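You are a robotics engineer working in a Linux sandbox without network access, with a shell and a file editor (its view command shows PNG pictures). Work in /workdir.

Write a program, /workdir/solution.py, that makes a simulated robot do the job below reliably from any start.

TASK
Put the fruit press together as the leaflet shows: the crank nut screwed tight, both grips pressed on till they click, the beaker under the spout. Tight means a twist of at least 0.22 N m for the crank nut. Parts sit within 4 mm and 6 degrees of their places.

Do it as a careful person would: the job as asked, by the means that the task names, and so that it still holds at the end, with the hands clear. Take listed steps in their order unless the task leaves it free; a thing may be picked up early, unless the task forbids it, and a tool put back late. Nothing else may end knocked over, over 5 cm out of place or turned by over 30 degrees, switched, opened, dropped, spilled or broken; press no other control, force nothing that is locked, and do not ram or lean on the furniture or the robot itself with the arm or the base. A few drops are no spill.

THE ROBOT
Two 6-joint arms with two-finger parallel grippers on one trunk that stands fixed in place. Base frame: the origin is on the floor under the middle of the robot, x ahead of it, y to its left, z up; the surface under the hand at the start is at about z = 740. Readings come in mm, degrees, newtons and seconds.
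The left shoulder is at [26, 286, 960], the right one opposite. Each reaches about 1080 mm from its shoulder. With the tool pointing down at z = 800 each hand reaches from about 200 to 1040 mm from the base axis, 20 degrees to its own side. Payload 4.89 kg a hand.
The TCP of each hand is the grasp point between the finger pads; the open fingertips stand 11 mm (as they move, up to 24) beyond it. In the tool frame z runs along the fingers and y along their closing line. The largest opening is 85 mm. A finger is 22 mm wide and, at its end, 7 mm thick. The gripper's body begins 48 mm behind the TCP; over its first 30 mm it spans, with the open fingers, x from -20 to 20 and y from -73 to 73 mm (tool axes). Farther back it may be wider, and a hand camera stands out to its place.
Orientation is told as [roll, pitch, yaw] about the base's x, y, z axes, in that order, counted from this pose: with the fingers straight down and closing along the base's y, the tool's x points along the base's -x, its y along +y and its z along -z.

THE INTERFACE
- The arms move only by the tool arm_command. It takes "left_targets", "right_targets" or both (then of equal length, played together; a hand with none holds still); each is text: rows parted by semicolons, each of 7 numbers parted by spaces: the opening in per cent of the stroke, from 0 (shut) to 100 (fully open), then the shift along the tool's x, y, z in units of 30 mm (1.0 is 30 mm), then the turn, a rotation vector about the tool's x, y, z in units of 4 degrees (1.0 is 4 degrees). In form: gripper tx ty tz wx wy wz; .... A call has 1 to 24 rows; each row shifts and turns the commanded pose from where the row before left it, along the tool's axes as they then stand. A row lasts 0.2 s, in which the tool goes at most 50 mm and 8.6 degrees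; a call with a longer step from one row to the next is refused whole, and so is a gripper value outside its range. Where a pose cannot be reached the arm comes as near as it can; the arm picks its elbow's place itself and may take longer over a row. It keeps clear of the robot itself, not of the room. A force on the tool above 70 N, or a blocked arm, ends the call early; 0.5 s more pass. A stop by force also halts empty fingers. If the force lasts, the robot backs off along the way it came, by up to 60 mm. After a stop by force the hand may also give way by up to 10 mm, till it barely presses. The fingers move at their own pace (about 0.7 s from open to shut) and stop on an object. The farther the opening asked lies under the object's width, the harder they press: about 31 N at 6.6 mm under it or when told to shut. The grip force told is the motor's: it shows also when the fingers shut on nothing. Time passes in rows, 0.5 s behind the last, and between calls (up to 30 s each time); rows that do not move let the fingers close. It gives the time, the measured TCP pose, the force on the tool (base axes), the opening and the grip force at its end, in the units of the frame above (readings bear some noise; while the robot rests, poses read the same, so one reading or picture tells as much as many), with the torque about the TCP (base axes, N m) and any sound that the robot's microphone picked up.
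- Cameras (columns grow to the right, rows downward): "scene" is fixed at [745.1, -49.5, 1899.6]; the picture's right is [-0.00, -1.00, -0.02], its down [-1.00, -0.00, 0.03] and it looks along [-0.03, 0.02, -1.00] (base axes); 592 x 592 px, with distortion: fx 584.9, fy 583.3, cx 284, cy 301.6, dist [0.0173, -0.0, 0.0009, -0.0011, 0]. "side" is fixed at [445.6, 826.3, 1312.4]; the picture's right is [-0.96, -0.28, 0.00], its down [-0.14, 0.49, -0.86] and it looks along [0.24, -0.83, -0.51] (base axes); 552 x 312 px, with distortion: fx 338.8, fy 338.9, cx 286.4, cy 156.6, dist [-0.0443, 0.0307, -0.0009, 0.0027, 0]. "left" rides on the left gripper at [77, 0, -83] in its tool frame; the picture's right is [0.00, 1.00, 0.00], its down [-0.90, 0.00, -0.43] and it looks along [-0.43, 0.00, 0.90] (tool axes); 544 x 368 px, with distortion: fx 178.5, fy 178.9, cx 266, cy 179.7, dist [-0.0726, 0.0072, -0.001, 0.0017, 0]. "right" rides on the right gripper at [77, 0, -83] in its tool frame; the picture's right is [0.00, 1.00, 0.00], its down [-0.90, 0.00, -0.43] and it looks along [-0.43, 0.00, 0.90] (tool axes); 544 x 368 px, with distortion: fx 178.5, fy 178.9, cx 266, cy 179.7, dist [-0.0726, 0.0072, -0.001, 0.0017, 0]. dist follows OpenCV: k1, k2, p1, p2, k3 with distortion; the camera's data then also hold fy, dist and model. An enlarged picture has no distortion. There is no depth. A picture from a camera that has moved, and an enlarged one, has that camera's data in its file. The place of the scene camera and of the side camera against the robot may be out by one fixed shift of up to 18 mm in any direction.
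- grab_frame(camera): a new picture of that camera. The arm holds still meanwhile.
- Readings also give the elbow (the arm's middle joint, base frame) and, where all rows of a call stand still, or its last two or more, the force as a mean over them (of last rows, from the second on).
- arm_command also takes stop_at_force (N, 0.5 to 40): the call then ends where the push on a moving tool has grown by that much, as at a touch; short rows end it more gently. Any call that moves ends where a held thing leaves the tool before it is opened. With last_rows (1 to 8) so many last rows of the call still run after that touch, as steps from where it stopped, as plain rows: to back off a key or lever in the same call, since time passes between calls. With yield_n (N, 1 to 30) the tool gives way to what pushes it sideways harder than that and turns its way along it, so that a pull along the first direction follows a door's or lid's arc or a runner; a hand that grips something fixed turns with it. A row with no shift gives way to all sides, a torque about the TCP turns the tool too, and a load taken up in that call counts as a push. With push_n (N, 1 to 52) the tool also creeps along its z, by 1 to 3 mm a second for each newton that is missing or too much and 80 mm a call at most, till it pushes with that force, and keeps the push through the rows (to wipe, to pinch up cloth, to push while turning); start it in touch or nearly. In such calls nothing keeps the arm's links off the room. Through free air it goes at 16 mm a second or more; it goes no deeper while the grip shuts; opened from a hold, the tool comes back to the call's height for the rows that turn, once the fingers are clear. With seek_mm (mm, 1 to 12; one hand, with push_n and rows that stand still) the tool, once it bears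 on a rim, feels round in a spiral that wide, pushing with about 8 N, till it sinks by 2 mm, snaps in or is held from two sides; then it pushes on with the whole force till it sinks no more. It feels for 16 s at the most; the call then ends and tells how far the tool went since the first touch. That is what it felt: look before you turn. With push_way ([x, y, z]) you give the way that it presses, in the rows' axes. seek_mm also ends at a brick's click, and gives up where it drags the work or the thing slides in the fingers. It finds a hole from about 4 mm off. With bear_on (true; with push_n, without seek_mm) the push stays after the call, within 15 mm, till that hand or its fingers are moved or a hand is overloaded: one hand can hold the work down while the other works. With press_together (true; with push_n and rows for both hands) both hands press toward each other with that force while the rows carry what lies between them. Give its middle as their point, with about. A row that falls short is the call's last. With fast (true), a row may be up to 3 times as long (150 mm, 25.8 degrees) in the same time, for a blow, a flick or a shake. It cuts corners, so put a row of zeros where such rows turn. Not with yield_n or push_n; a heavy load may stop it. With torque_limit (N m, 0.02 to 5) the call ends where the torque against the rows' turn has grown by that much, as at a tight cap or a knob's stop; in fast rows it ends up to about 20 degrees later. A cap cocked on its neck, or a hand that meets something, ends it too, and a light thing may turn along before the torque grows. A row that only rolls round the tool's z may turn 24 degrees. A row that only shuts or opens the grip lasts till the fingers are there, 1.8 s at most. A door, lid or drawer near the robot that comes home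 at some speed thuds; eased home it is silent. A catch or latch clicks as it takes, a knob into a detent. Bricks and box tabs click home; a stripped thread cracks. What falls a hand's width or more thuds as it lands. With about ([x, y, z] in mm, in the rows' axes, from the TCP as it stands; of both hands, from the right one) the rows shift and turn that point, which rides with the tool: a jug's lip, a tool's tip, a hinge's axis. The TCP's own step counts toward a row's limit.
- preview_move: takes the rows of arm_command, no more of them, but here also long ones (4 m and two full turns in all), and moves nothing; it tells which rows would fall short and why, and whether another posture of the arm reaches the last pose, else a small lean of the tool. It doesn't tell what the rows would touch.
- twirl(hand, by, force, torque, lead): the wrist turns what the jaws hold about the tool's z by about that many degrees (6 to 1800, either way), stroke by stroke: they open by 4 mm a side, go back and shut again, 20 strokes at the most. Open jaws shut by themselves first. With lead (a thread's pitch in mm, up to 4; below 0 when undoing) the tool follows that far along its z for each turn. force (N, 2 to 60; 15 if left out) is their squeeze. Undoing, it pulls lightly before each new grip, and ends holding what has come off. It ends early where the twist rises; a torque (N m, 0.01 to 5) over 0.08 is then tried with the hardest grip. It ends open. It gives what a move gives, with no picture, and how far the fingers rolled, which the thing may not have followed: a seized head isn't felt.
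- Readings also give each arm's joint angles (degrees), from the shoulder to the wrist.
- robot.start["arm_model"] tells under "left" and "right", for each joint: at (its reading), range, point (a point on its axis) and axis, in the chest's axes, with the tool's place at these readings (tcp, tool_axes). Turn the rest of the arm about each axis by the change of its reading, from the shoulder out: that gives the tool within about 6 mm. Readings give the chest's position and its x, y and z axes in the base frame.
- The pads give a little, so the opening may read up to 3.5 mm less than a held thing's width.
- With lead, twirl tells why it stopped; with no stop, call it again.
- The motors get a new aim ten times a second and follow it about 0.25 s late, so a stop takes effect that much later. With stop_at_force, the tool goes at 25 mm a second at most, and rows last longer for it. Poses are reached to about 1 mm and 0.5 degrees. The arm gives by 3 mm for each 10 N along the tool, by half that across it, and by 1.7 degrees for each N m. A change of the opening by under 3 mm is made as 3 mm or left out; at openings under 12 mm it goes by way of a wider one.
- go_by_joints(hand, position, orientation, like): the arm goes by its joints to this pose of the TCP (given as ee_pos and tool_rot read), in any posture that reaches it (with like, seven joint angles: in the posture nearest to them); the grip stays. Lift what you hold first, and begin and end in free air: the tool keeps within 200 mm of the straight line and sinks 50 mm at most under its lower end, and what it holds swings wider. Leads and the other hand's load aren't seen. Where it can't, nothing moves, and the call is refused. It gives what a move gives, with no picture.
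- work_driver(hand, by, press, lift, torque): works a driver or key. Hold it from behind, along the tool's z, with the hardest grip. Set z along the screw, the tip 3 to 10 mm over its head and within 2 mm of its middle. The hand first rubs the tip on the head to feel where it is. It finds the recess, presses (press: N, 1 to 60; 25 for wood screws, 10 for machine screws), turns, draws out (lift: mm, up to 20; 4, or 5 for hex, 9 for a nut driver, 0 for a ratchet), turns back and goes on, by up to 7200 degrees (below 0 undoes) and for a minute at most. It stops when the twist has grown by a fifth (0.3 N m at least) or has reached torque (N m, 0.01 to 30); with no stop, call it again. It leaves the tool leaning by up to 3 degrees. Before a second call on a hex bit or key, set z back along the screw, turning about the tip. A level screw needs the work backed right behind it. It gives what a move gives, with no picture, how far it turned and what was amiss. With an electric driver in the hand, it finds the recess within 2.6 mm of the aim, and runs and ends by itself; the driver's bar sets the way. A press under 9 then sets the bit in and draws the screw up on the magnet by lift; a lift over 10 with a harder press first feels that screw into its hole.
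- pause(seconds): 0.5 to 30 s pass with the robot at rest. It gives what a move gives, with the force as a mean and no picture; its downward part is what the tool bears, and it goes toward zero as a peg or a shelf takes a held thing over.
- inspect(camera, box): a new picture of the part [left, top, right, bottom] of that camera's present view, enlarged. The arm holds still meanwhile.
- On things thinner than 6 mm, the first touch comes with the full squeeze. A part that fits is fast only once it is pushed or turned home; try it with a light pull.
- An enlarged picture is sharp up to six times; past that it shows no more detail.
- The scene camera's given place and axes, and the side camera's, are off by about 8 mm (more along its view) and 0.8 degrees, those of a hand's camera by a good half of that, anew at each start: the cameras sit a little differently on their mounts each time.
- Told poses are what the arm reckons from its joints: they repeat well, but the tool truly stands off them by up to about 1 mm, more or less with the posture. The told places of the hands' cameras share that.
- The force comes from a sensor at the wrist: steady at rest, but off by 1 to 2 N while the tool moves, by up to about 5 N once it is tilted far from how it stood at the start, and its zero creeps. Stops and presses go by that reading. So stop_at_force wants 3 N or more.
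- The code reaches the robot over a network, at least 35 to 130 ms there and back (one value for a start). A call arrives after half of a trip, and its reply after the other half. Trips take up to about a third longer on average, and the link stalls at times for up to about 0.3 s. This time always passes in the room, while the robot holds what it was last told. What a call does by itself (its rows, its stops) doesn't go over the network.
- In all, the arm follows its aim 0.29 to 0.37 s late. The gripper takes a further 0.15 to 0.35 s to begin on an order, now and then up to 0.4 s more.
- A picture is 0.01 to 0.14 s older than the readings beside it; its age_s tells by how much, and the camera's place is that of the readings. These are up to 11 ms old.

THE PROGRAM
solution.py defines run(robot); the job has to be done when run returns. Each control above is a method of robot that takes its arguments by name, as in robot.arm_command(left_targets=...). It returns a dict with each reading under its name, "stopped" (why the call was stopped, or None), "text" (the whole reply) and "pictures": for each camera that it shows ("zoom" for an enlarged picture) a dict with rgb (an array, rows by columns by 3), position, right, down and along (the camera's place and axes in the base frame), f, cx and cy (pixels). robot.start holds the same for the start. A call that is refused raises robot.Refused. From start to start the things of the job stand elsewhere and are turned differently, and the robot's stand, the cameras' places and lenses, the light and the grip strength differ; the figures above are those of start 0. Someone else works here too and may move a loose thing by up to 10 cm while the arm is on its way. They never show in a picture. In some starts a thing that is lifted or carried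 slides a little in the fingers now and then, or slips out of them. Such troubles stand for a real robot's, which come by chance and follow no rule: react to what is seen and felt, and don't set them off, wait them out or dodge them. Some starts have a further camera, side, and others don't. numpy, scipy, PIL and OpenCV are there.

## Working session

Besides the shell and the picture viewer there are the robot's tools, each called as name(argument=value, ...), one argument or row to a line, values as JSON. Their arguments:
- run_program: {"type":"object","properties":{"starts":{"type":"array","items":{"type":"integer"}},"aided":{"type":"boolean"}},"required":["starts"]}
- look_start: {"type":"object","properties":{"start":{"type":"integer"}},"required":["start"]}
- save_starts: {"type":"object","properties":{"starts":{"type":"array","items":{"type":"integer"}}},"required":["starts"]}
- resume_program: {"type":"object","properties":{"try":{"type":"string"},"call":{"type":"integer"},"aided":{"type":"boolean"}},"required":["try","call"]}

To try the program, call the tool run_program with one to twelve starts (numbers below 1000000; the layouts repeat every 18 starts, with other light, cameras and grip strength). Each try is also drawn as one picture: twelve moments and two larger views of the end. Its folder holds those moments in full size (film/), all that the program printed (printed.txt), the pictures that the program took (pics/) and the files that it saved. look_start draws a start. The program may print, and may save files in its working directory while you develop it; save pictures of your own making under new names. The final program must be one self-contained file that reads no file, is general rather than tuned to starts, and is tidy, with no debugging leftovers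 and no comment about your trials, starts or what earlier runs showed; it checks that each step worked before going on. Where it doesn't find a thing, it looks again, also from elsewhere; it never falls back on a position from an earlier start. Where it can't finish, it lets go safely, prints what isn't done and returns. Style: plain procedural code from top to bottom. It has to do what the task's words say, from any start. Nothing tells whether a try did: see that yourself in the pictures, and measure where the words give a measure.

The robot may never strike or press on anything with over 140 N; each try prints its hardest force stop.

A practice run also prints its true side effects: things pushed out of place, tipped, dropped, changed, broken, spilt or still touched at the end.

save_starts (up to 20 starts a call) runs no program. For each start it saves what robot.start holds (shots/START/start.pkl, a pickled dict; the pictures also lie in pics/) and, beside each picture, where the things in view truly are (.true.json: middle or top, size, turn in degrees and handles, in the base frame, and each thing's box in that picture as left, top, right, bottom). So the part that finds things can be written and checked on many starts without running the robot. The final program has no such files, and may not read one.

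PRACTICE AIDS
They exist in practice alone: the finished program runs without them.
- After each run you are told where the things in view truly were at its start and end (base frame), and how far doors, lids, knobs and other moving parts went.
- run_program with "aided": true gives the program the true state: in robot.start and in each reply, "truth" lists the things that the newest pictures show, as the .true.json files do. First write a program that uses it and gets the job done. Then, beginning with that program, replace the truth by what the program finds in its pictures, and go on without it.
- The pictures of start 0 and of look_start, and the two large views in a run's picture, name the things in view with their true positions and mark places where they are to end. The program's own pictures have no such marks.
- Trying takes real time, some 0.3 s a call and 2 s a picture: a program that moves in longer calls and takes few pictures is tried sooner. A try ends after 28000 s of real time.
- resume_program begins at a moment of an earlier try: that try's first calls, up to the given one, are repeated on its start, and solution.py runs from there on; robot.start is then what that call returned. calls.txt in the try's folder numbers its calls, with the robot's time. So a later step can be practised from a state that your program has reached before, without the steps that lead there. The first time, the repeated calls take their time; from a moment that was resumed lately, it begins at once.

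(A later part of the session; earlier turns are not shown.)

```bash
cd /workdir; cat src/65_search.py src/70_grasps.py
```

```text
# ---------------------------------------------------------------- searching pictures for shapes

UPRIGHT = (0.02, 0.02, 0.02, 1e5, 1e5, 0.02)
LEAST_SUPPORT = 0.3
ROD = shape_of(edge_rows(-16 * Z, 16 * Z, X, -X, 4), [])


def rate(shape, poses, views, count):
    """For many poses at once, how well count pieces of the shape's outline match the edges of the views."""
    poses, total, weight = poses.astype(np.float32), np.zeros(len(poses)), np.full(len(poses), 0.7 * count)
    middles = poses[:, :3, 3].copy()
    for view in views if len(poses) else []:
        size, back = np.array(view.rgb.shape[1::-1]), view.back.astype(np.float32)
        seen = np.abs(project(view, middles) - size / 2) - size / 2 < 0.5 * shape.reach / pixel_size(view, middles[0])
        which = np.flatnonzero(seen[:, 0] & seen[:, 1])
        if len(which) == 0:
            continue
        C = back[:3] @ poses[which]
        eye = -np.einsum("nji,nj->ni", C[:, :, :3], C[:, :, 3])
        rows = shape.outline[:4 * count].astype(np.float32)

        def facing(eyes):
            return np.logical_or(*(eyes @ rows[:, k:k + 3].T > (rows[:, k:k + 3] * rows[:, :3]).sum(1) for k in (6, 9)))

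        rows = rows[facing(eye[::len(eye) // 12 + 1]).any(0)][:count]
        side = (C[:, :, 1] * eye[:, :1] - C[:, :, 0] * eye[:, 1:2]) / (np.hypot(eye[:, :1], eye[:, 1:2]) + 1)
        C = np.concatenate([C, side[:, :, None]], 2).transpose(1, 0, 2)
        p, d = C @ np.c_[rows[:, :3], 1 + 0 * rows[:, 0], rows[:, 12]].T, C @ np.c_[rows[:, 3:6], 0 * rows[:, 0], rows[:, 13]].T
        x, y = p[0] / p[2], p[1] / p[2]
        bins = (cv2.phase(y * d[2] - d[1], d[0] - x * d[2]) * (BINS / np.pi) + 0.5).astype(np.int32) % BINS
        column, row = ((float(view.f) / 2 * v + float(c + 0.5) / 2).astype(np.int32) for v, c in zip((x, y), view.centre))
        counted = facing(eye) & (column > 0) & (column < size[0] // 2) & (row > 0) & (row < size[1] // 2)
        pull = study(view).pull
        pull = pull.take((bins * pull.shape[1] + row) * pull.shape[2] + column, mode="clip")
        counted &= pull > -128
        total[which] += (pull * counted).sum(1)
        weight[which] += counted.sum(1)
    return total / weight / 100


def best_of(shape, poses, views, count, keep):
    scores = np.concatenate([rate(shape, poses[i:i + 8000], views, count) for i in range(0, len(poses), 8000)])
    return poses[np.argsort(-scores)[:keep]]


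def distinct(shape, poses, keep, spacing):
    """Numbers of the first poses that differ from all before them."""
    marks = np.concatenate([poses[:, :3, 3], np.einsum("nij,j,nkj->nik", poses[:, :3, :3], shape.half, poses[:, :3, :3]).reshape(-1, 9)], 1)
    chosen, left = [], np.arange(len(poses))
    while len(left) and len(chosen) < keep:
        chosen.append(left[0])
        left = left[np.linalg.norm(marks[left] - marks[left[0]], axis=1) > spacing]
    return chosen


def jiggle(shape, poses, views, sizes, tries=40):
    """Improve each pose by trying small random changes; the best ones come first."""
    random = np.random.default_rng(1)
    for size in sizes:
        steps = random.normal(size=(tries, 6)) * size * np.r_[1, 1, 1, 57.3 / np.hypot(np.roll(shape.half, 1), np.roll(shape.half, 2))]
        steps = np.array([shift(shape.middle) @ twist(v) @ shift(-shape.middle) for v in steps * (np.arange(tries) > 0)[:, None]])
        options = poses[:, None] @ steps
        scores = rate(shape, options.reshape(-1, 4, 4), views, 60).reshape(len(poses), tries)
        poses = options[np.arange(len(poses)), scores.argmax(1)][np.argsort(-scores.max(1))]
    return poses


def spread_over(places, orientations):
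    poses = np.tile(np.array(orientations, np.float32), (len(places), 1, 1, 1))
    poses[:, :, :3, 3] += places[:, None]
    return poses.reshape(-1, 4, 4)


def level_grid(low, high, pitch, z):
    return np.stack(np.meshgrid(np.arange(low[0], high[0], pitch), np.arange(low[1], high[1], pitch), [z], indexing="ij"), -1).reshape(-1, 3)


def find_press(views, rough, yaw):
    """The pose of the press, which stands near a rough place and is turned about so far."""
    places = level_grid(rough - 130, rough + 130, 3, TABLE_TOP + 12)
    poses = best_of(PRESS, best_of(PRESS, spread_over(places, [turn(Z, yaw)]), views, 60, 400), views, 400, 3)
    poses = spread_over(poses[:, :3, 3], [turn(Z, yaw + more) for more in range(-18, 18, 2)])
    return refine(PRESS, best_of(PRESS, poses, views, 400, 1)[0].astype(float), views, stiffness=UPRIGHT)


def find_bench(views, rough):
    """The press, and the board that it stands on. Returns how well the press shows."""
    T = find_press(views, rough, 180)
    T = best_of(BOARD, np.array([T @ turn(Z, yaw) @ BOARD_UNDER_PRESS for yaw in range(0, 360, 36)]), views, 400, 1)[0] @ inv(BOARD_UNDER_PRESS)
    state.press = refine(PRESS, T, views, stiffness=UPRIGHT)
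    state.board = refine(BOARD, state.press @ BOARD_UNDER_PRESS, views, moved(PRESS.solids, state.press), stiffness=UPRIGHT)
    return support(PRESS, state.press, views)


def ground(points):
    """Height of the board, or of the table beside it, under the points."""
    local = apply(inv(state.board), points)
    return state.board[2, 3] - 12.0 * np.any(np.abs(local[..., :2]) > BOARD.solids[0].half[:2], axis=-1)


def resting_poses(kind, places):
    """Ways in which a part may rest at the places: on level ground, or tipped over the board's edge."""
    shape = SHAPES[kind]
    level = [HOME]
    if kind == "crank":
        level = [turn(Z, yaw) for yaw in range(0, 180, 10)]
    if kind == "grip" or (kind in ("block", "beaker") and kind in state.missed):
        level += [turn(Z, yaw) @ turn(Y, 87 if kind == "grip" else 90) @ shift(0, 0, -19) for yaw in range(0, 360, 18)]
    rim = places[np.ptp(ground(places[:, None] + 0.9 * shape.half[0] * np.array([X, Y, -X, -Y])), axis=1) > 0]
    tipped = [turn(axis, angle * 12 / shape.half[0]) for axis in (X, Y, -X, -Y) for angle in (30, 45, 60)] if kind not in ("grip", "crank") else []
    for T in level:
        yield spread_over(places - apply(T, shape.skin)[:, 2].min() * Z, [T])
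    for T in tipped if len(rim) else []:
        points = rim[:, None] + apply(T, shape.skin[::len(shape.skin) // 60])
        yield spread_over(rim + (ground(points) - points[..., 2]).max(1)[:, None] * Z, [T])


def straight_edges(view):
    """End points of the long straight edges of a view that nothing has claimed."""
    found, least = [], 20 * view.scale
    for k in range(BINS):
        off_angle = (view.angles - k * np.pi / BINS + np.pi / 2) % np.pi - np.pi / 2
        members = np.flatnonzero((np.abs(off_angle) < np.pi / BINS) & ~view.claimed)
        links = cKDTree(view.edges[members]).query_pairs(4.5, output_type="ndarray")
        sideways = ((view.edges[members[links[:, 0]]] - view.edges[members[links[:, 1]]]) * view.normals[members[links[:, 0]]]).sum(1)
        links = links[np.abs(sideways) < 0.8]
        label = sparse.csgraph.connected_components(sparse.coo_matrix((np.ones(len(links)), links.T), shape=(len(members),) * 2), directed=False)[1]
        for group in np.flatnonzero(np.bincount(label) > 0.5 * least):
            own = members[label == group]
            middle = view.edges[own].mean(0)
            _, spread, (along, _) = np.linalg.svd(view.edges[own] - middle, full_matrices=False)
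            ends = (view.edges[own] - middle) @ along
            if np.ptp(ends) > least and spread[1] < 0.9 * np.sqrt(len(own)) and abs(np.median(off_angle[own])) < 0.56 * np.pi / BINS:
                found.append(middle + np.outer([ends.min(), ends.max()], along))
    return np.reshape(found, (-1, 2, 2))


def edges_in_space(views, solids):
    """End points of straight edges that two views agree on and that stand clear of the solids."""
    sights, found = [unit(rays(view, straight_edges(view))) for view in views], [np.zeros((0, 2, 3))]
    planes = [unit(np.cross(d[:, 0], d[:, 1])) for d in sights]
    middles = [at_height(view, np.array(view.rgb.shape[1::-1]) / 2, TABLE_TOP + 30) for view in views]
    for i, j in itertools.combinations(range(len(views)), 2):
        if np.linalg.norm(middles[i] - middles[j]) > 230:
            continue
        ends = []
        for a, b in ((i, j), (j, i)):
            depth = (planes[b] @ (views[b].eye - views[a].eye))[None, :, None] / (np.einsum("aek,bk->abe", sights[a], planes[b]) + 1e-9)
            ends.append(views[a].eye + depth[..., None] * sights[a][:, None])
        ends = np.concatenate([ends[0], ends[1].transpose(1, 0, 2, 3)], 2)[np.abs(planes[i] @ planes[j].T) < 0.98]
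        ends = ends[np.all(np.abs(ends[..., 2] - TABLE_TOP - 68) < 70, 1)]
        along = unit(ends[:, 1] - ends[:, 0])
        t = np.einsum("nek,nk->ne", ends - ends[:, :1], along)
        overlap = np.minimum(t[:, 1], t[:, 2:].max(1)) - np.maximum(0, t[:, 2:].min(1))
        good = (np.ptp(t, axis=1) < 122) & (overlap > np.maximum(18, 0.3 * np.ptp(t, axis=1)))
        found.append((ends[:, :1] + along[:, None] * np.stack([t.min(1), t.max(1)], 1)[:, :, None])[good])
    found = np.vstack(found)
    return found[distance(solids, found.mean(1)) > 3]


def grounded(poses):
    """Poses of staves, the steep ones slid along their length till they stand on the ground; and how high each one floats."""
    corners = np.einsum("...ij,kj->...ki", poses[..., :3, :], np.array(list(itertools.product((-15, 15), (-5, 5), (-55, 55), (1,))), float))
    height = (corners[..., 2] - ground(corners)).min(-1)
    steep = (np.abs(poses[..., 2, 2]) > 0.6) & (np.linalg.norm(poses[..., :2, 3] - state.press[:2, 3], axis=-1) > 80)
    poses[steep, :3, 3] -= poses[steep, :3, 2] * (height[steep] / poses[steep, 2, 2])[:, None]
    return poses, np.where(steep, 0, height)


def stave_guesses(views, solids, inside):
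    """For each clear straight edge in space, the best way for it to be a long edge of a stave."""
    ends = edges_in_space(views, solids)
    ends = ends[inside(ends.mean(1), 40)]
    if len(ends) == 0:
        return np.zeros((0, 4, 4))
    poses, lengths = frame(ends.mean(1), ends[:, 1] - ends[:, 0]), np.linalg.norm(ends[:, 1] - ends[:, 0], axis=1)
    order = np.argsort(-rate(ROD, poses, views, 8) * np.sqrt(lengths))[:2000]
    order = order[distinct(ROD, poses[order], 160, 9)]
    rolls = np.array([turn(Z, roll) @ shift(15.3, 4.8 * side, 0) for roll in range(0, 360, 15) for side in (-1, 1)])
    slides = np.array([[shift(0, 0, k * (110 - length) / 4) for k in range(-2, 3)] for length in lengths[order]])
    options = (poses[order, None, None] @ slides[:, :, None] @ rolls).reshape(len(order), -1, 4, 4)
    for count, variants in ((40, [shift(0, 0, z) for z in range(-24, 25, 3)]), (90, [HOME])):
        options, height = grounded(options)
        over_press = np.linalg.norm(options[..., :2, 3] - state.press[:2, 3], axis=-1) < 95
        scores, possible = np.full(height.shape, -1.0), (height > -6) & ((height < 36) | over_press)
        scores[possible] = rate(SHAPES["stave"], options[possible], views, count)
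        options = options[np.arange(len(order)), scores.argmax(1), None] @ np.array(variants)
    return options[np.argsort(-scores.max(1)), 0]


def guesses(kind, views, solids, places, inside):
    shape = SHAPES[kind]
    if kind == "stave":
        poses, keep = stave_guesses(views, solids, inside), 36
    else:
        poses, keep = np.vstack([best_of(shape, poses, views, 12, 400) for poses in resting_poses(kind, places)]), 3 + 2 * COUNTS[kind]
        poses = best_of(shape, poses, views, 60, 1000)
    if len(poses):
        poses = jiggle(shape, poses[distinct(shape, poses, 3 * keep, 7)], views, (2.0, 1.2))
        poses = poses[distinct(shape, poses, keep, 6)]
    return [T.astype(float) for T in poses]


def solids_of(parts):
    return [s for part in parts for s in moved(SHAPES[part.kind].solids, part.pose)]


def could_lie(part, solids):
    """Whether a part neither sticks in the solids nor floats above them."""
    points = apply(part.pose, SHAPES[part.kind].skin)
    gap = np.minimum(distance(near(solids, part.pose[:3, 3], 120), points), points[:, 2] - state.board[2, 3] + 12).min()
    return gap > -3.2 and (gap < 3 or (points[:, 2] - ground(points)).min() < 34)


def find_parts(views, wanted, known, earlier, centre, radius):
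    """The wanted numbers of parts of each kind, as far as they show within a radius of a centre."""
    def inside(points, spare=0.0):
        local = apply(inv(state.board), points)
        return (np.linalg.norm((points - centre)[..., :2], axis=-1) < radius + spare) & np.all(np.abs(local[..., :2]) < [218, 560], axis=-1)

    for view in map(study, views):
        view.claimed = view.masked[view.cells] | ~inside(at_height(view, view.edges, TABLE_TOP + 12), 1e3)
    solids, found = moved(PRESS.solids, state.press) + moved(BOARD.solids, state.board) + solids_of(known), []
    for shape, T in [(PRESS, state.press), (BOARD, state.board)] + [(SHAPES[part.kind], part.pose) for part in known]:
        support(shape, T, views, solids, claim=True)
    places = level_grid(centre - radius, centre + radius, 4, 0)
    places = places[inside(places)]
    places[:, 2] = ground(places)
    rounds = [([], 0.5), ([kind for kind in wanted if kind != "stave"], 0.42), (["stave"], 0.5), (["stave"], LEAST_SUPPORT)]
    options = [Record(kind=part.kind, pose=part.pose, fresh=True) for part in earlier]
    for kinds, least in rounds:
        kinds = [kind for kind in kinds if sum(part.kind == kind for part in found) < wanted.get(kind, 0)]
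        for view in views if kinds else []:
            map_edges(view)
        options += [Record(kind=kind, pose=T, fresh=True) for kind in kinds for T in guesses(kind, views, solids, places, inside)]
        while True:
            options = [part for part in options if sum(other.kind == part.kind for other in found) < wanted.get(part.kind, 0)]
            for part in options:
                if part.fresh:
                    part.pose = refine(SHAPES[part.kind], part.pose, views, solids)
                    part.score, part.fresh = support(SHAPES[part.kind], part.pose, views, solids), False
            options = [part for part in options if part.score > 0.12 and could_lie(part, solids) and inside(part.pose[:3, 3])]
            best = max(options, key=lambda part: part.score, default=None)
            if best is None or best.score < least:
                break
            support(SHAPES[best.kind], best.pose, views, solids, claim=True)
            found, solids = found + [best], solids + solids_of([best])
            options = [part for part in options if part is not best and could_lie(part, solids)]
            for part in options:
                if np.linalg.norm(part.pose[:3, 3] - best.pose[:3, 3]) < 130:
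                    part.score = support(SHAPES[part.kind], part.pose, views, solids)
    return found


# ---------------------------------------------------------------- choosing grasps
# A grasp is a tool pose in the part's own frame, with the width between the fingers and a cost.

RELEASE, STANDOFF, HANDOVER_COST = 10.0, 100.0, 5.0


def grasp(tip, approach, closing, size, cost=0.0, direct=True):
    pose = frame(np.asarray(tip, float), approach, np.cross(closing, approach)) @ shift(0, 0, -finger_tip(size))
    return Record(pose=pose, size=size, cost=cost, direct=direct)


def round_grasp(size, low, tilt=0.0, cost=0.0):
    """Across an upright round body, the tool tilted with its camera side down, the fingers reaching down to low."""
    return grasp([-0.17 * tilt, 0, low + 11 * np.sin(np.radians(tilt))], apply(turn(Y, tilt), -Z), -Y, size, cost)


def slant_grasp(tilt, rise):
    """Across the belly of a lying grip, the tool tilted from the grip's axis, the fingers this far over the least height."""
    approach = apply(turn(Y, tilt), -Z)
    return grasp([rise - 9.3 - 11 * approach[2], 0, 23 + 8.5 * approach[2]], approach, -Y, 23, (tilt - 45) / 12 + rise / 2)


def end_grasp(lean, depth):
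    """Across the thickness of a stave, at its end."""
    return grasp([0, 0, 55 - depth], apply(turn(Y, lean), -Z), Y, 10, (24 - depth) / 8 + abs(lean) / 10)


def canted(g, angle):
    """A grasp turned about a stave's length, so that it takes a tipped stave by two opposite edges."""
    return Record(**{**vars(g), "pose": turn(Z, angle) @ g.pose})


def stave_grasps():
    """Across the thickness and across the width, all round the stave. Only those near its end can set it in a socket."""
    found = [end_grasp(lean, depth) for lean in (0, -15, 15, -35, 35) for depth in (24, 16)]
    found += [grasp([0, 0, 33], apply(turn(X, lean), -Z), X, 31, 3 + abs(lean) / 10) for lean in (0, -20, 20, -40, 40)]
    for z, lean in itertools.product((0, 12, 24, 36, 46, 53), (0, -20, 20, -40, 40)):
        cost = abs(lean) / 30 + (max(z - 15, 0) / 18) ** 2
        corner = 11 * np.sin(np.radians(abs(lean)))
        found += [grasp([0, corner - past, z], apply(turn(X, lean), -Y), X, 31, cost + more, False) for past, more in ((8, 0), (3.5, 0.5), (1.5, 2), (0, 4), (-1.3, 7))]
        found += [grasp([corner - past, 0, z], apply(turn(Y, lean), -X), Y, 10, cost + more, False) for past, more in ((8, 0), (-3, 1))]
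        found += [canted(grasp([0, corner - past, z], apply(turn(X, lean), -Y), X, 32, cost + more, False), cant)
                  for past, more in ((9, 3), (6, 5)) for cant in (-25, 25)]
    return found


def with_rolls(grasps):
    return grasps + [Record(**{**vars(g), "pose": g.pose @ turn(Z, 180)}) for g in grasps]


ALL_ROUND = np.array([turn(Z, yaw) for yaw in range(0, 360, 15)])
STAVE_TURNS = np.array([HOME, turn(X, 180), turn(Y, 180), turn(Z, 180)])
GRASPS = {
    "disc": [round_grasp(32, 8.5, 35)],
    "plate": [round_grasp(42, 11, 35)],
    "block": [round_grasp(48, 18), round_grasp(48, 14, 35, 1), round_grasp(48, 25, 0, 2), round_grasp(48, 10, 50, 3)],
    "stave": with_rolls(stave_grasps()),
    "hoop": with_rolls([grasp([0, 70.2, 9], -Z, Y, 14)]),
    "washer": [round_grasp(40, 2), round_grasp(40, 4, 0, 2), round_grasp(40, 2, 20, 2)],
    "crank": [round_grasp(32, 16)],
    "grip": with_rolls([slant_grasp(tilt, rise) for tilt in (45, 60, 75, 90) for rise in (0, 2, 4)]) + [round_grasp(23, 15, 0, 1)],
    "beaker": [round_grasp(45, 18, 20), round_grasp(45, 16, 35, 1), round_grasp(45, 24, 10, 2), round_grasp(45, 13, 50, 3)],
}
TAKINGS = [[end_grasp(side * lean, 24).pose for side in (-1, 1) if lean or side > 0] for lean in (0, 15, 35)]


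def symmetries(kind):
    return STAVE_TURNS if kind == "stave" else ALL_ROUND


def gripper_balls(opening, backs=(0,)):
    """The gripper as balls, at several distances back along its way in."""
    balls = np.vstack([finger_balls(opening), hand_balls(opening)])
    return np.vstack([balls - [0, 0, back, 0] for back in backs])


def clearances(tools, balls, solids):
    """For each tool pose, the gap between the balls and the solids, and their height over the ground."""
    points = apply(tools, balls[:, :3])
    close = near(solids, tools[:, :3, 3].mean(0), 260)
    low = points[..., 2] - balls[:, 3] < max([s.pose[2, 3] + np.abs(s.pose[2, :3]) @ s.half for s in close], default=0) + 12
    gaps = np.full(low.shape, 12.0)
    gaps[low] = distance(close, points[low]) - np.broadcast_to(balls[:, 3], low.shape)[low]
    return np.minimum(gaps.min(1), 12), (points[..., 2] - balls[:, 3] - ground(points)).min(1)


def raised_obstacles(*skip):
    """The obstacles without the board's slab, which counts as ground."""
    return [s for s in obstacles(*skip) if s.half[:2].min() < 170 or s.half[2] > 10]


def arm_is_clear(hand, T, solids):
    q = joints_for(hand, T)
    return q is not None and min(gap_to(solids, link_balls(hand, q)[8:]), own_gap(body_balls(hand, q, 50))) > 10


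def deliveries(hand, in_hand, size, step):
    """Ways to set a held part in its place, best first: the poses that the part goes through, and a cost."""
    solids, found = obstacles(), []
    places = step.place @ symmetries(step.kind)
    places = places[(places @ inv(in_hand))[:, 2, 2] < 0.2]
    for way in step.ways if len(places) else []:
        way = state.press @ np.array(way)
        gaps = np.minimum(*clearances(way[-1] @ places @ inv(in_hand), gripper_balls(size + RELEASE, (0, 30)), solids))
        for place, gap in zip(places[gaps > step.least_gap], gaps[gaps > step.least_gap]):
            poses = way @ place
            if all(arm_is_clear(hand, T, solids) for T in poses @ inv(in_hand)):
                q = joints_for(hand, poses[-1] @ inv(in_hand))
                strain = effort(hand, q) / 90 + abs(q[5]) / 60 + abs(q[4] - 90) / 20 + abs(q[3] - 95) / 40 + 30 / q[2]
                found.append(Record(place=place, poses=poses, cost=strain - min(gap, 8)))
        if found:
            break
    return sorted(found, key=lambda way: way.cost)


def takings(taker, step):
    """The straightest grasps at a stave's end with which a hand can set it in its socket."""
    for group in TAKINGS:
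        found = [S @ G for G in group if deliveries(taker, inv(G), 10, step) for S in STAVE_TURNS]
        if found:
            return found
    return []


def meeting(giver, in_hand, size, grasps):
    """Where the other hand can take over a held stave by its end: the giver's tool pose and the taker's grasp, or None."""
    taker, solids, options = OTHER[giver], obstacles(), []
    for G in grasps:
        gap = gap_between(gripper_balls(size + 12, (0, 30)), placed_balls(in_hand @ G, gripper_balls(30, (0, 40))))
        pointing = (in_hand @ G)[:3, 2]
        if gap < 5:
            continue
        level = frame(0 * Z, Y if giver == "right" else -Y, -Z) @ inv(frame(0 * Z, Z - pointing, Z + pointing + 0.01 * X))
        for pitch, yaw, roll in itertools.product((0, -30, 30, -60), (0, -25, 25), (0, -20, 20)):
            R = turn(Z, yaw) @ turn(X, roll) @ turn(Y, pitch) @ level
            for rank, spot in enumerate(((-90, -200, 180), (-90, 200, 220), (-110, 0, 300))):
                T = shift(state.press[:3, 3] + spot - apply(R, in_hand[:3, 3])) @ R
                qs = joints_for(giver, T), joints_for(taker, T @ in_hand @ G)
                if qs[0] is not None and qs[1] is not None:
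                    strain = sum(np.abs(q[3:] - [95, 90, 0]) ** 2 @ [0.5, 1, 0.15] for q in qs) / 1500
                    options.append((strain + 2 * rank - min(gap, 25) / 4, T, G, qs))
    for _, T, G, qs in sorted(options, key=lambda option: option[0])[:25]:
        bodies = [body_balls(hand, q, 35) for hand, q in zip((giver, taker), qs)]
        starts = (giver, T @ shift(0, 0, -60)), (taker, T @ in_hand @ G @ shift(0, 0, -55))
        if gap_between(bodies[0][:24], bodies[1]) > 25 and gap_between(bodies[0], bodies[1][:24]) > 25:
            if min(min(gap_to(solids, body[8:]), own_gap(body)) for body in bodies) > 20 and all(arm_is_clear(hand, start, solids) for hand, start in starts):
                return T, G
    return None


def burden(part):
    """How much of the other loose parts lies over a part."""
    points = apply(part.pose, SHAPES[part.kind].skin[::3])
    others = near(solids_of(other for other in state.loose if other is not part), part.pose[:3, 3], 90)
    return np.mean(np.any([distance(others, points + rise * Z) < -1.5 for rise in (6, 14, 25, 40)], axis=0))


def clear_grasps(part, solids):
    """The grasps of a part that the hand has room for: hand, grasp, tool pose, opening and cost."""
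    own, found = solids_of([part]), []
    pose = part.pose if part.kind in ("stave", "crank") else frame(part.pose[:3, 3], part.pose[:3, 2], Z)
    grasps = [(g, pose @ S @ g.pose) for g in GRASPS[part.kind] for S in symmetries(part.kind)]
    for size in {g.size for g, _ in grasps}:
        group = [(g, T) for g, T in grasps if g.size == size and T[2, 2] < -0.55]
        heights = clearances(np.array([T for _, T in group]), finger_balls(size), [])[1] if group else []
        group = [option for option, height in zip(group, heights) if height > 0.5]
        for spare in (14, 9, 5):
            if not group:
                break
            tools = np.array([T for _, T in group])
            gaps, heights = clearances(tools, gripper_balls(size + spare, (0, 25, 55, 90)), solids)
            gaps = np.minimum(gaps, clearances(tools, hand_balls(size + spare), own)[0])
            for (g, T), gap, height in zip(group, gaps, heights):
                if gap > 0.3 and height > 0.3:
                    cost = g.cost + 6 / (0.3 + min(gap, 6)) + 6 / (spare / 2 - 1) + slope(-T[:3, 2]) / 25
                    found += [Record(hand=hand, part=part, grasp=g, tool=T, opening=size + spare, cost=cost + far_side(hand, T)) for hand in HANDS]
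            group = [option for option, gap, height in zip(group, gaps, heights) if gap < 5 or height <= 0.3]
    return found


def best_pickup(part, step):
    """The best of the clear grasps that an arm reaches and can finish the step from, by itself or by handing over."""
    def least_cost(way):
        return way.cost + HANDOVER_COST * (not way.grasp.direct)

    solids, direct, passable, best = raised_obstacles(part), {}, {}, None
    grasps = {hand: takings(OTHER[hand], step) if part.kind == "stave" else [] for hand in HANDS}
    for way in sorted(clear_grasps(part, solids), key=least_cost):
        hand, g, key = way.hand, way.grasp, (way.hand, id(way.grasp))
        if best is not None and least_cost(way) > best.cost - 0.4:
            break
        if not all(arm_is_clear(hand, T, solids) for T in (way.tool, way.tool @ shift(0, 0, -STANDOFF), shift(0, 0, 125) @ way.tool)):
            continue
        if key not in direct:
            direct[key] = g.direct and bool(deliveries(hand, inv(g.pose), g.size, step))
        way.direct = direct[key]
        way.cost += abs(joints_for(hand, way.tool)[5]) / 150 + HANDOVER_COST * (not way.direct)
        if best is None or way.cost < best.cost:
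            if not way.direct and key not in passable:
                passable[key] = meeting(hand, inv(g.pose), g.size, grasps[hand]) is not None
            best = way if way.direct or passable[key] else best
    return best


def far_side(hand, T):
    """The cost of reaching across to the other arm's side."""
    return max(0.0, (T[1, 3] - state.press[1, 3]) * (1 if hand == "right" else -1) + 60) / 40


def urgency(part):
    """Leaning staves go before standing ones, and these before the lying ones, from the top of a heap down."""
    lean = min(slope(part.pose[:3, 2]), slope(-part.pose[:3, 2]))
    if part.kind != "stave":
        return -part.setbacks
    height = part.pose[2, 3] - state.board[2, 3]
    return (3 if 4 < lean < 60 else 2 if lean <= 4 else height / 30) - 3 * (burden(part) > 0) - 1.5 * part.setbacks


def choose(step, parts):
    """The best way to pick up one of the parts, or None."""
    best = None
    for rank, part in sorted(((urgency(part), part) for part in parts), key=lambda entry: -entry[0]):
        if best is not None and best.cost < 3 + HANDOVER_COST * (part.kind == "stave") - 5 * rank:
            break
        way = best_pickup(part, step)
        if way is not None:
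            way.cost -= 5 * rank
            best = way if best is None or way.cost < best.cost else best
    return best


def shove_plans(part):
    """Ways to shove a boxed-in stave to where the fingers fit round it, best first.

    Each has the places where the pushing face starts and ends (x along the push), and the motion of the stave."""
    centre, solids = part.pose[:3, 3], raised_obstacles(part)
    grid = level_grid(centre - 280, centre + 280, 2, centre[2])
    free = np.min([distance(near(solids, centre, 330), grid + rise * Z) for rise in (-1, 8)], axis=0).reshape(int(np.sqrt(len(grid))), -1)

    def gap(poses, points):
        cells = (apply(poses, points)[..., :2] - grid[0, :2]) / 2
        return ndimage.map_coordinates(free, np.moveaxis(cells, -1, 0), order=1, mode="nearest").min(-1)

    def overhang(poses):
        return (np.abs(apply(inv(state.board) @ poses, np.array([-20 * X, 20 * X]))[..., :2]) - BOARD.solids[0].half[:2]).max((-1, -2))

    rim, finger = (prism(rectangle(*half), 0, 0, 4, sides=False)[:, :3] for half in ((55, 15.5), (11, 6.5)))
    fingers, corners = np.vstack([finger + 26.5 * Y, finger - 26.5 * Y]), apply(part.pose, SHAPES["stave"].skin)
    start, lengths, options = frame(centre, Z, part.pose[:3, 2]), np.arange(10, 201, 5), []
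    least, outmost = min(gap(start[None], rim)[0], 0.5) - 1, max(overhang(start[None])[0] + 1, -4)
    for aside, angle, quarter in itertools.product((0, -3, 3, -6, 6), range(-12, 13, 2), range(0, 360, 90)):
        squared = start @ shift(0, aside, 0) @ turn(Z, angle)
        push = squared @ turn(Z, quarter)
        poses = spread_over(np.outer(lengths, push[:3, 0]), [squared]).astype(float)
        passage = np.minimum.accumulate(np.where(overhang(poses) < outmost, gap(poses, rim), -9))
        room_at_end = np.max([np.minimum(gap(poses, fingers + along * X), 6) - abs(along) / 15 for along in (-36, -24, 0, 24, 36)], axis=0)
        costs = lengths / 40 + abs(angle) / 10 + abs(aside) / 6 - np.minimum(passage, 4) - room_at_end
        costs[(passage < least) | (room_at_end < 2)] = np.inf
        best, behind = costs.argmin(), apply(inv(push), corners)[:, 0].min() - 3
        face = push @ shift(behind, 0, 0), push @ shift(lengths[best] - (15.5 if quarter % 180 else 55), 0, 0)
        options.append(Record(cost=costs[best], face=np.array(face), motion=poses[best] @ inv(start)))
    return sorted((way for way in options if np.isfinite(way.cost)), key=lambda way: way.cost)
```

```bash
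cd /workdir; cat src/75_track.py src/80_hands.py
```

```text
# ---------------------------------------------------------------- keeping track of things

def middle_of(part):
    return apply(part.pose, SHAPES[part.kind].middle)


def nearer_hand(point):
    return "left" if point[1] > state.press[1, 3] else "right"


def spot_press(camera):
    """Rough middle of the press, from one wide picture."""
    middle = np.array([620.0, 50.0, TABLE_TOP + 40])
    views = look(camera, middle, -Z, 560, 400) if camera in HANDS else [snap(camera, middle, 600)]
    poses = spread_over(level_grid((300, -400), (1000, 500), 4, TABLE_TOP + 12), [turn(Z, 180)])
    return best_of(PRESS, best_of(PRESS, poses, views, 80, 1500), views, 500, 1)[0, :3, 3].astype(float)


def calibration_views(hand, centre):
    """Views of the press and the leaflet with the hand turned many ways."""
    side, views = 1 if hand == "left" else -1, []
    for lean, azimuth, reach, rolls in ((38, 0, 300, (0, 30, -30)), (35, -70, 420, (70, 40)), (30, 60, 330, (-60, -30)),
                                        (10, 0, 330, (-100, -70, -40)), (15, 0, 360, (100, 70, 40))):
        views += look(hand, centre + [70, 40, 60], downward(lean, side * azimuth), reach, 140, rolls=side * np.array(rolls))
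    return views


def bench_views(hand, centre, start):
    """Views of the hand's half of the bench."""
    side = 1 if hand == "left" else -1
    tiles = ((20, 130), (20, 410), (-180, 410), (-180, 130))
    return [view for x, y in tiles for view in look_around(hand, centre + [x, side * y, 30], 370, 150, start=start)]


def overhead_views(centre):
    return [snap("scene", centre + [x, y, 10], 190) for x in (-160, 20) for y in (-420, -140, 140, 420)]


def furnish():
    """Set up the standing obstacles: the press, its board, the leaflet and what lies behind that."""
    leaflet = box(state.board @ shift(177, 100, 0) @ turn(Y, 30) @ shift(40, 0, 170), [40, 260, 175])
    behind = box(state.board @ shift(440, 0, 200), [100, 700, 260])
    state.furniture = moved(PRESS.solids, state.press) + moved(BOARD.solids, state.board) + [leaflet, behind]


def survey(camera):
    """Find how the cameras sit, and where the press and the parts are; one camera gives the first rough idea."""
    for hand in HANDS:
        park(hand)
    centre, views = spot_press(camera), []
    state.furniture = [box(shift(centre - 50 * X), [220, 640, 115]), tube(shift(centre), 100, 0, 220), box(shift(centre + 330 * X), [170, 640, 290])]
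    for hand in HANDS:
        views += calibration_views(hand, centre) + bench_views(hand, centre, 0)
        park(hand)
    views += overhead_views(centre)
    doubt = calibrate(views)
    score = find_bench(views, centre)
    log("bench", camera, centre, doubt, score, len(views), state.press[:3, 3], heading(state.press[:3, 0]))  #D
    if score < 0.35 or doubt > 2.5:
        raise Setback("the press is not to be seen well")
    furnish()
    update(views, state.board[:3, 3], 700)


def fresh_side():
    """An azimuth that earlier looks have not come from."""
    return state.random.uniform(0, 360)


def update(views, centre, radius):
    """Renew the list of loose parts within a radius of a centre, and take in any missing ones that show there."""
    inside = [part for part in state.loose if np.linalg.norm((middle_of(part) - centre)[:2]) < radius]
    outside = [part for part in state.loose if not any(part is other for other in inside)]
    elsewhere = outside + state.fitted + [held for held in state.held.values() if held]
    wanted = {kind: count - sum(part.kind == kind for part in elsewhere) for kind, count in COUNTS.items()}
    found = find_parts(views, {kind: count for kind, count in wanted.items() if count > 0}, outside + state.fitted, inside, centre, radius + 25)
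    for part in found:
        part.setbacks = max([old.setbacks for old in inside if old.kind == part.kind and np.linalg.norm(middle_of(old) - middle_of(part)) < 20], default=0)
    state.loose = outside + found
    log("update", centre, radius, len(views), len(inside), brief(found))  #D


def search(kind):
    """Look for a lost part: round where it was last seen, or else all over the bench from new sides."""
    centre, spot = state.press[:3, 3], state.lost_at.pop(kind, None)
    state.missed.add(kind)
    if spot is not None:
        spot = np.r_[spot[:2], centre[2] + 20]
        update(look_around(nearer_hand(spot), spot, 370, 180, count=4, start=fresh_side()), spot, 160)
    if not any(part.kind == kind for part in state.loose):
        views = []
        for hand in HANDS:
            views += bench_views(hand, centre, fresh_side())
            park(hand)
        update(views + overhead_views(centre), state.board[:3, 3], 700)


def follow_press(hand):
    """Find the press again, in case it has been shifted."""
    park(OTHER[hand])
    views = look_around(hand, apply(state.press, [20, 0, 60]), 370, 150, count=4, start=fresh_side())
    seen = find_press(views, state.press[:3, 3], heading(state.press[:3, 0]))
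    log("follow press", untwist(inv(state.press) @ seen), support(PRESS, seen, views, solids_of(state.fitted)))  #D
    if support(PRESS, seen, views, solids_of(state.fitted)) > 0.35:
        for part in state.fitted:
            part.pose = seen @ inv(state.press) @ part.pose
        state.press = seen
        furnish()


def anchored(camera, point, radius):
    """An enlarged picture whose place is set against the press, as that shows from the same spot. Returns a list of it, or none."""
    views = []
    try:
        views.append(snap(camera, point, radius))
        views[0].astray = False
        wide = study(snap(camera, apply(state.press, [20, 0, 60]), 125))
    except Setback:
        return views
    solids = solids_of(state.fitted)
    if len(visible(PRESS, state.press, wide, solids)) > 90:
        seen = refine(PRESS, state.press, [wide], solids, reaches=(2.5, 2, 1.5, 1, 1, 0.7), stiffness=(3, 3, 3, 1e7, 1e7, 40))
        offset, angle = apart(state.press, seen)
        views[0].astray = offset > 3.5 or angle > 2 or support(PRESS, seen, [wide], solids, least=0) < 0.28
        log("  anchor", camera, untwist(inv(state.press) @ seen)[[0, 1, 2, 5]], round(support(PRESS, seen, [wide], solids, least=0), 2), len(visible(PRESS, state.press, wide, solids)))  #D
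        if not views[0].astray:
            views[0].told = state.press @ inv(seen) @ views[0].told
    return [seat(views[0])]


def take_post(watcher, point, across, swerve=0.0):
    """Bring the empty hand to where its camera sees a point from the side, as nearly along a direction as may be."""
    natural = -50 if watcher == "left" else 50
    options = [(azimuth, tilt) for azimuth in natural + np.arange(-60, 61, 15) for tilt in (60, 42)]
    options.sort(key=lambda o: abs(o[0] - natural - swerve) / 100 + (60 - o[1]) / 50 - abs(apply(turn(Z, o[0] - swerve), X) @ across))
    for (azimuth, tilt), reach in itertools.product(options, (250, 320)):
        T = viewpoint(watcher, point, downward(tilt, azimuth), reach, rolls=range(-180, 180, 45), margin=30.0)
        if T is not None:
            return travel(watcher, T)


def measure_held(hand, views):
    """Find from the views how the held part sits in the fingers. Returns whether they bear out what was believed."""
    held = state.held[hand]
    shape, tool, solids = SHAPES[held.kind], state.aim[hand], solids_of(state.fitted)
    pad, stiffness = shift(0, 0, finger_tip(held.size) - 10), (0.5,) * 5 + (0.02 if held.kind == "crank" else 1e8,)
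    turns = np.array([pad @ turn(Y, angle) @ inv(pad) for angle in np.arange(-30, 30.1, 1.5)])
    slides = spread_over(level_grid((-12, -12), (13, 19), 1.5, 0)[:, [0, 2, 1]], turns)
    poses = best_of(shape, best_of(shape, tool @ slides @ held.pose, views, 24, 600), views, 120, 600)
    poses = [tool @ held.pose] + list(poses[distinct(shape, poses, 4, 5)])
    if held.kind == "crank":
        poses += [poses[0] @ turn(Z, spin) for spin in (-15, -8, 8, 15)]
    poses = [refine(shape, T, views, solids, reaches=(3, 2, 1.5, 1, 1, 0.7), stiffness=stiffness) for T in poses]
    jumps = np.array([np.linalg.norm(apply(T, shape.skin) - apply(tool @ held.pose, shape.skin), axis=1).mean() for T in poses])
    scores = np.array([support(shape, T, views, solids, least=60) for T in poses])
    best = np.argmax(scores - 0.012 * np.minimum(jumps, 10))
    log("  held", hand, held.kind, np.round(100 * scores), untwist(inv(pad) @ inv(tool) @ poses[best] @ inv(held.pose) @ pad), round(jumps[best], 1))  #D
    show("held", views, [(shape, poses[best])], solids)  #D
    if scores[best] > 0.3:
        held.pose = inv(tool) @ poses[best]
    return scores[best] > 0.3 and jumps[best] < 3.5


def sight_part(kind, place, views):
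    """How a part shows on or over its place on the press: its pose, and whether it is there at all and whether it is home."""
    shape, solids = SHAPES[kind], moved(PRESS.solids, state.press) + solids_of(state.fitted)
    spins = [turn(Z, yaw) for yaw in range(0, 180 if kind == "crank" else 1, 3)]
    leans = [turn(Z, yaw) @ turn(X, lean) @ turn(Z, -yaw) for yaw in range(0, 360, 30) for lean in (3, 6)] if kind == "hoop" else []
    poses = best_of(shape, np.array([shift(0, 0, rise) @ place @ T for rise in np.arange(-4, 21, 1.0) for T in spins + leans]), views, 200, 1)
    poses = [refine(shape, T, views, solids, stiffness=(2,) * 6) for T in (place, poses[0])]
    scores = [support(shape, T, views, solids, least=100) for T in poses]
    seen = poses[int(scores[1] > scores[0] + 0.04)]
    error = apply(inv(place) @ seen, shape.middle) - shape.middle
    aside, lean = np.hypot(error[0], error[1]), min(slope(seen[:3, 2]), slope(-seen[:3, 2]))
    rise = seen[2, 3] - place[2, 3]
    log("  sight", kind, np.round(100 * np.array(scores)), untwist(inv(place) @ seen))  #D
    show("sight", views, [(shape, seen)], solids)  #D
    there = max(scores) > 0.38 and aside < 6 and lean < 12
    return Record(kind=kind, pose=seen, there=there, home=there and np.hypot(aside, rise) < 3.2 and lean < 4.5)


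# ---------------------------------------------------------------- picking and placing

def feel(hand, T, force=5.0, step=20.0):
    """Move the tool toward a pose till it touches. Returns how far short it ended."""
    stopped = glide(hand, T, step=step, stop_at_force=force)
    short = apart(state.aim[hand], T)[0] if stopped else 0.0
    if stopped: log("  feel", hand, round(short, 1), state.reading[hand + "_force"], untwist(inv(T) @ measured(hand)))  #D
    return short


def bear_down(hand, force, **options):
    """Press straight down with a force, from where the tool touches."""
    down = -state.aim[hand][2, :3] * [0.5, 0.5, 1.0]
    play(hand, [state.aim[hand]] * 5, push_n=force, push_way=[float(v) for v in unit(down)], **options)


def holds_well(hand):
    return -5 < width(hand) - state.held[hand].size < 4


def check_hold(hand):
    if not holds_well(hand):
        raise Setback(f"the {state.held[hand].kind} is not in the fingers as it should be")


def let_go(hand, back=60.0):
    """Open the fingers and draw the hand back."""
    held, state.held[hand] = state.held[hand], None
    set_jaws(hand, (held.size if held else width(hand)) + RELEASE)
    start, state.way_out[hand] = state.aim[hand], None
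    play(hand, [start @ shift(0, 0, -d) for d in (5, 15, 30)] + line(start @ shift(0, 0, -30), start @ shift(0, 0, -back)))


def still_there(hand, part, views):
    """A last look from the hand on its way in; the part's pose gains from it."""
    shape, solids = SHAPES[part.kind], obstacles(part)
    view = snap(hand, middle_of(part), np.linalg.norm(shape.half) + 15)
    seen = refine(shape, part.pose, [view], solids, reaches=(2.5, 2, 1.5, 1), stiffness=(30,) * 6)
    aside = np.linalg.norm(np.cross(apply(seen, shape.middle) - middle_of(part), unit(middle_of(part) - view.eye)))
    score = support(shape, seen, [view], solids, least=0)
    log("  last look", round(score, 2), round(aside, 1), len(visible(shape, seen, view, solids)))  #D
    show("last", [view], [(shape, seen)], solids)  #D
    if score < 0.25 / part.setbacks or aside > 2.5:
        return False
    part.pose = refine(shape, part.pose, views + [view], solids, reaches=(1.5, 1, 0.7))
    return True


def shove(part):
    """Push a boxed-in stave along the ground with the shut fingertips, to where there is room round it."""
    solids, plans = raised_obstacles(part), shove_plans(part)[:25]
    for lean, plan, roll in itertools.product((0, 20, -20), plans, (90, -90, 0, 180)):
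        hand, level = nearer_hand(part.pose[:3, 3]), ground(plan.face[:, :3, 3]).max()
        tip = turn(Y, lean) @ turn(Z, roll) @ POINTING_DOWN @ shift(0, 0, -finger_tip(0))
        balls = placed_balls(tip, finger_balls(0))
        lowest = (balls[:, 2] - balls[:, 3]).min()
        foremost = (balls[:, 0] + balls[:, 3])[balls[:, 2] - lowest < 9].max()
        start, end = plan.face @ shift(-foremost, 0, level + 3 - lowest - plan.face[0, 2, 3]) @ tip
        above = [shift(0, 0, STANDOFF) @ T for T in (start, end)]
        gap = clearances(np.array(line(above[0], start, 15) + line(start, end, 6)), gripper_balls(0), solids)[0].min()
        if gap > 1 and all(arm_is_clear(hand, T, solids) for T in [start, end] + above):
            break
    else:
        return False
    log("shove", hand, start[:3, 3], end[:3, 3] - start[:3, 3], lean, roll, round(gap, 1))  #D
    state.opening[hand] = 0.0
    travel(hand, above[0])
    state.way_out[hand] = above[0]
    if feel(hand, start, 4) > 3:
        raise Setback("the fingers met something beside the stave")
    stroke = end[:3, 3] - start[:3, 3]
    short = feel(hand, shift(stroke) @ state.aim[hand], 6)
    back = shift(-3 * unit(stroke)) @ state.aim[hand]
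    state.way_out[hand] = None
    play(hand, [back] + line(back, shift(0, 0, STANDOFF) @ back))
    part.pose, part.setbacks = shift(-short * unit(stroke)) @ plan.motion @ part.pose, 0
    return True


def plan_pickup(step):
    """Choose a part for a step and have a close look at it. Returns the way to grasp it, and the views."""
    def candidates():
        return [part for part in state.loose if part.kind == step.kind]

    if not candidates():
        search(step.kind)
    if not candidates():
        raise Setback(f"no {step.kind} is to be seen")
    way = choose(step, candidates())
    spot = state.lost_at[step.kind] = middle_of(way.part if way else max(candidates(), key=urgency))
    views = look_around(way.hand if way else nearer_hand(spot), spot, 265, 105, start=fresh_side())
    update(views, spot, 95)
    close = [part for part in candidates() if np.linalg.norm(middle_of(part) - spot) < 70]
    way = choose(step, close)
    if way is None:
        for part in close:
            part.setbacks += 1
        if close and step.kind == "stave" and choose(step, candidates()) is None:
            shove(max(close, key=urgency))
        raise Setback(f"the {step.kind} cannot be grasped" if close else f"the {step.kind} is gone from its place")
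    return way, views


def pick(step):
    """Pick up a part for a step. Returns the hand that holds it."""
    way, views = plan_pickup(step)
    hand, part = way.hand, way.part
    log("pick", step.kind, hand, middle_of(part), "size", way.grasp.size, way.opening, "cost", round(way.cost, 1), "tilt", round(slope(-way.tool[:3, 2])), way.direct)  #D
    part.setbacks += 1
    hold = inv(part.pose) @ way.tool
    state.opening[hand] = way.opening
    travel(hand, way.tool @ shift(0, 0, -STANDOFF))
    state.way_out[hand] = state.aim[hand]
    if feel(hand, way.tool @ shift(0, 0, -45), 4) > 0 or not still_there(hand, part, views):
        raise Setback(f"the {step.kind} has moved")
    short = feel(hand, part.pose @ hold, 4)
    if short > 4:
        raise Setback("the fingers met something on their way in")
    set_jaws(hand, 0)
    log("  shut", width(hand), state.reading[hand + "_grasp_force"], state.reading[hand + "_force"])  #D
    if not -5 < width(hand) - way.grasp.size < 3:
        set_jaws(hand, way.opening)
        raise Setback(f"the fingers did not close on the {step.kind}")
    state.loose = [other for other in state.loose if other is not part]
    rest = shift(-part.pose[:3, 3]) @ part.pose
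    state.held[hand] = Record(kind=part.kind, pose=shift(0, 0, short) @ inv(hold), size=way.grasp.size, direct=way.direct, rest=rest, setbacks=0)
    on_press = np.linalg.norm(apply(inv(state.press), middle_of(part))[:2]) < 60
    height = max(125, on_press * (SPINDLE_TOP + 15 - apply(inv(state.press) @ part.pose, SHAPES[part.kind].skin)[:, 2].min()))
    state.way_out[hand] = shift(0, 0, height) @ state.aim[hand]
    if play(hand, [shift(0, 0, height * (k / 12) ** 1.7) @ state.aim[hand] for k in range(1, 13)]):
        raise Setback(f"the {step.kind} is caught")
    state.way_out[hand] = None
    check_hold(hand)
    return hand


def put_down(hand):
    """Set the held part down on a free spot of the board."""
    held, solids, tool = state.held[hand], raised_obstacles(), state.aim[hand]
    shape = SHAPES[held.kind]
    spots = apply(state.board, level_grid((-120, -360), (121, 361), 20, 0))
    free = np.minimum(distance(solids, spots + 8 * Z), distance(solids, spots + 60 * Z)) - np.linalg.norm(shape.half)
    spots = spots[np.argsort(np.linalg.norm(spots - tool[:3, 3], axis=1) / 20 - np.minimum(free, 35))[:40]]
    for spot, spin in itertools.product(spots, ALL_ROUND[::2]):
        T = shift(spot - apply(held.rest, shape.skin)[:, 2].min() * Z) @ spin @ held.rest @ inv(held.pose)
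        above = shift(0, 0, 125) @ T
        if clearances(T[None], gripper_balls(held.size + RELEASE, (0, 50)), solids)[0][0] > 3 and arm_is_clear(hand, T, solids) and arm_is_clear(hand, above, solids):
            break
    else:
        raise Setback(f"there is no room to put the {held.kind} down")
    log("put down", hand, held.kind, spot)  #D
    travel(hand, above)
    state.way_out[hand] = above
    feel(hand, shift(0, 0, -20) @ T, 4)
    state.lost_at[held.kind] = spot
    state.loose.append(Record(kind=held.kind, pose=state.aim[hand] @ held.pose, setbacks=1, score=0.0))
    let_go(hand, STANDOFF)


def hand_over(giver, step):
    """Pass the held stave to the other hand, which takes it by its end. Returns that hand."""
    taker, held = OTHER[giver], state.held[giver]
    plan = meeting(giver, held.pose, held.size, takings(taker, step))
    if plan is None:
        raise Setback("the hands cannot meet")
    T, G = plan
    state.opening[taker] = 30.0
    travel(giver, T)
    check_hold(giver)
    travel(taker, T @ held.pose @ G @ shift(0, 0, -55))
    for back in (40, 48, 34):
        believed = measure_held(giver, [snap(hand, (state.aim[giver] @ held.pose)[:3, 3], 65) for hand in HANDS])
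        goal = state.aim[giver] @ held.pose @ G
        state.way_out[taker] = goal @ shift(0, 0, -55)
        if feel(taker, goal @ shift(0, 0, -back), 4) > 0:
            raise Setback("the hands did not meet")
        if believed:
            break
    short = feel(taker, goal, 4)
    if short > 6:
        raise Setback("the hands did not meet")
    set_jaws(taker, 0)
    log("  taken", width(taker), state.reading[taker + "_force"], state.reading[taker + "_wrist_torque"])  #D
    if not 5 < width(taker) < 13:
        set_jaws(taker, 30)
        raise Setback("the other hand did not get hold of the stave")
    upright = HOME if G[2, 2] < 0 else turn(X, 180)
    state.held[taker] = Record(kind="stave", pose=shift(0, 0, short) @ inv(G), size=10, direct=True, rest=upright, setbacks=0)
    state.way_out[taker] = None
    let_go(giver)
    check_hold(taker)
    return taker


def line_up(hand, step):
    """Hold the part over its place and look at it till it is clear how it sits in the fingers. Returns the way in."""
    held, watcher, shape = state.held[hand], OTHER[hand], SHAPES[step.kind]
    for swerve in (0, 30, -30, 15):
        ways = deliveries(hand, held.pose, held.size, step)
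        if not ways:
            raise Setback(f"the {held.kind} cannot be set in as it is held")
        travel(hand, ways[0].poses[0] @ inv(held.pose))
        check_hold(hand)
        middle = apply(ways[0].poses[0], shape.middle)
        take_post(watcher, (middle + apply(state.press, [0, 0, 70])) / 2, state.aim[hand][:3, 1], swerve + 20 * held.setbacks)
        views = [view for camera in HANDS for view in anchored(camera, middle, np.linalg.norm(shape.half) + 25)]
        if any(view.astray for view in views) and not step.press_followed:
            step.press_followed = True
            follow_press(watcher)
        elif measure_held(hand, views):
            return ways[0]
    raise Setback(f"the {held.kind} is not to be seen well in the fingers")


def set_in(hand, step):
    """Bring the held part down till it bears on its place. Returns that place, as turned for it."""
    def short():
        return state.aim[hand][2, 3] - tools[-1][2, 3]

    way, held = line_up(hand, step), state.held[hand]
    tools = way.poses @ inv(held.pose)
    glide(hand, tools[0], step=5.0)
    state.way_out[hand] = tools[0]
    free_load = state.reading[hand + "_force"][2]
    blocked = any(feel(hand, T, step.force) > 0 for T in [*tools[1:-1], shift(0, 0, step.rim + 4) @ tools[-1]])
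    bears = blocked or feel(hand, shift(0, 0, -step.beyond) @ tools[-1], step.force, 3.5) > 0 or state.reading[hand + "_force"][2] > free_load + 2.5
    log("  set", bears, round(short(), 1), state.reading[hand + "_force"])  #D
    for options in ({}, {"seek_mm": 3.5}):
        check_hold(hand)
        if step.slack < short() < step.rim + 8:
            bear_down(hand, step.force + 5, **options)
            log("  bore", options, round(short(), 1), untwist(inv(tools[-1]) @ state.aim[hand]))  #D
    aside = np.linalg.norm((state.aim[hand] - tools[-1])[:2, 3])
    if not bears or short() > step.slack or short() < -step.beyond - 3 or aside > 6.5:
        raise Setback(f"the {held.kind} does not find its place")
    return way.place
```

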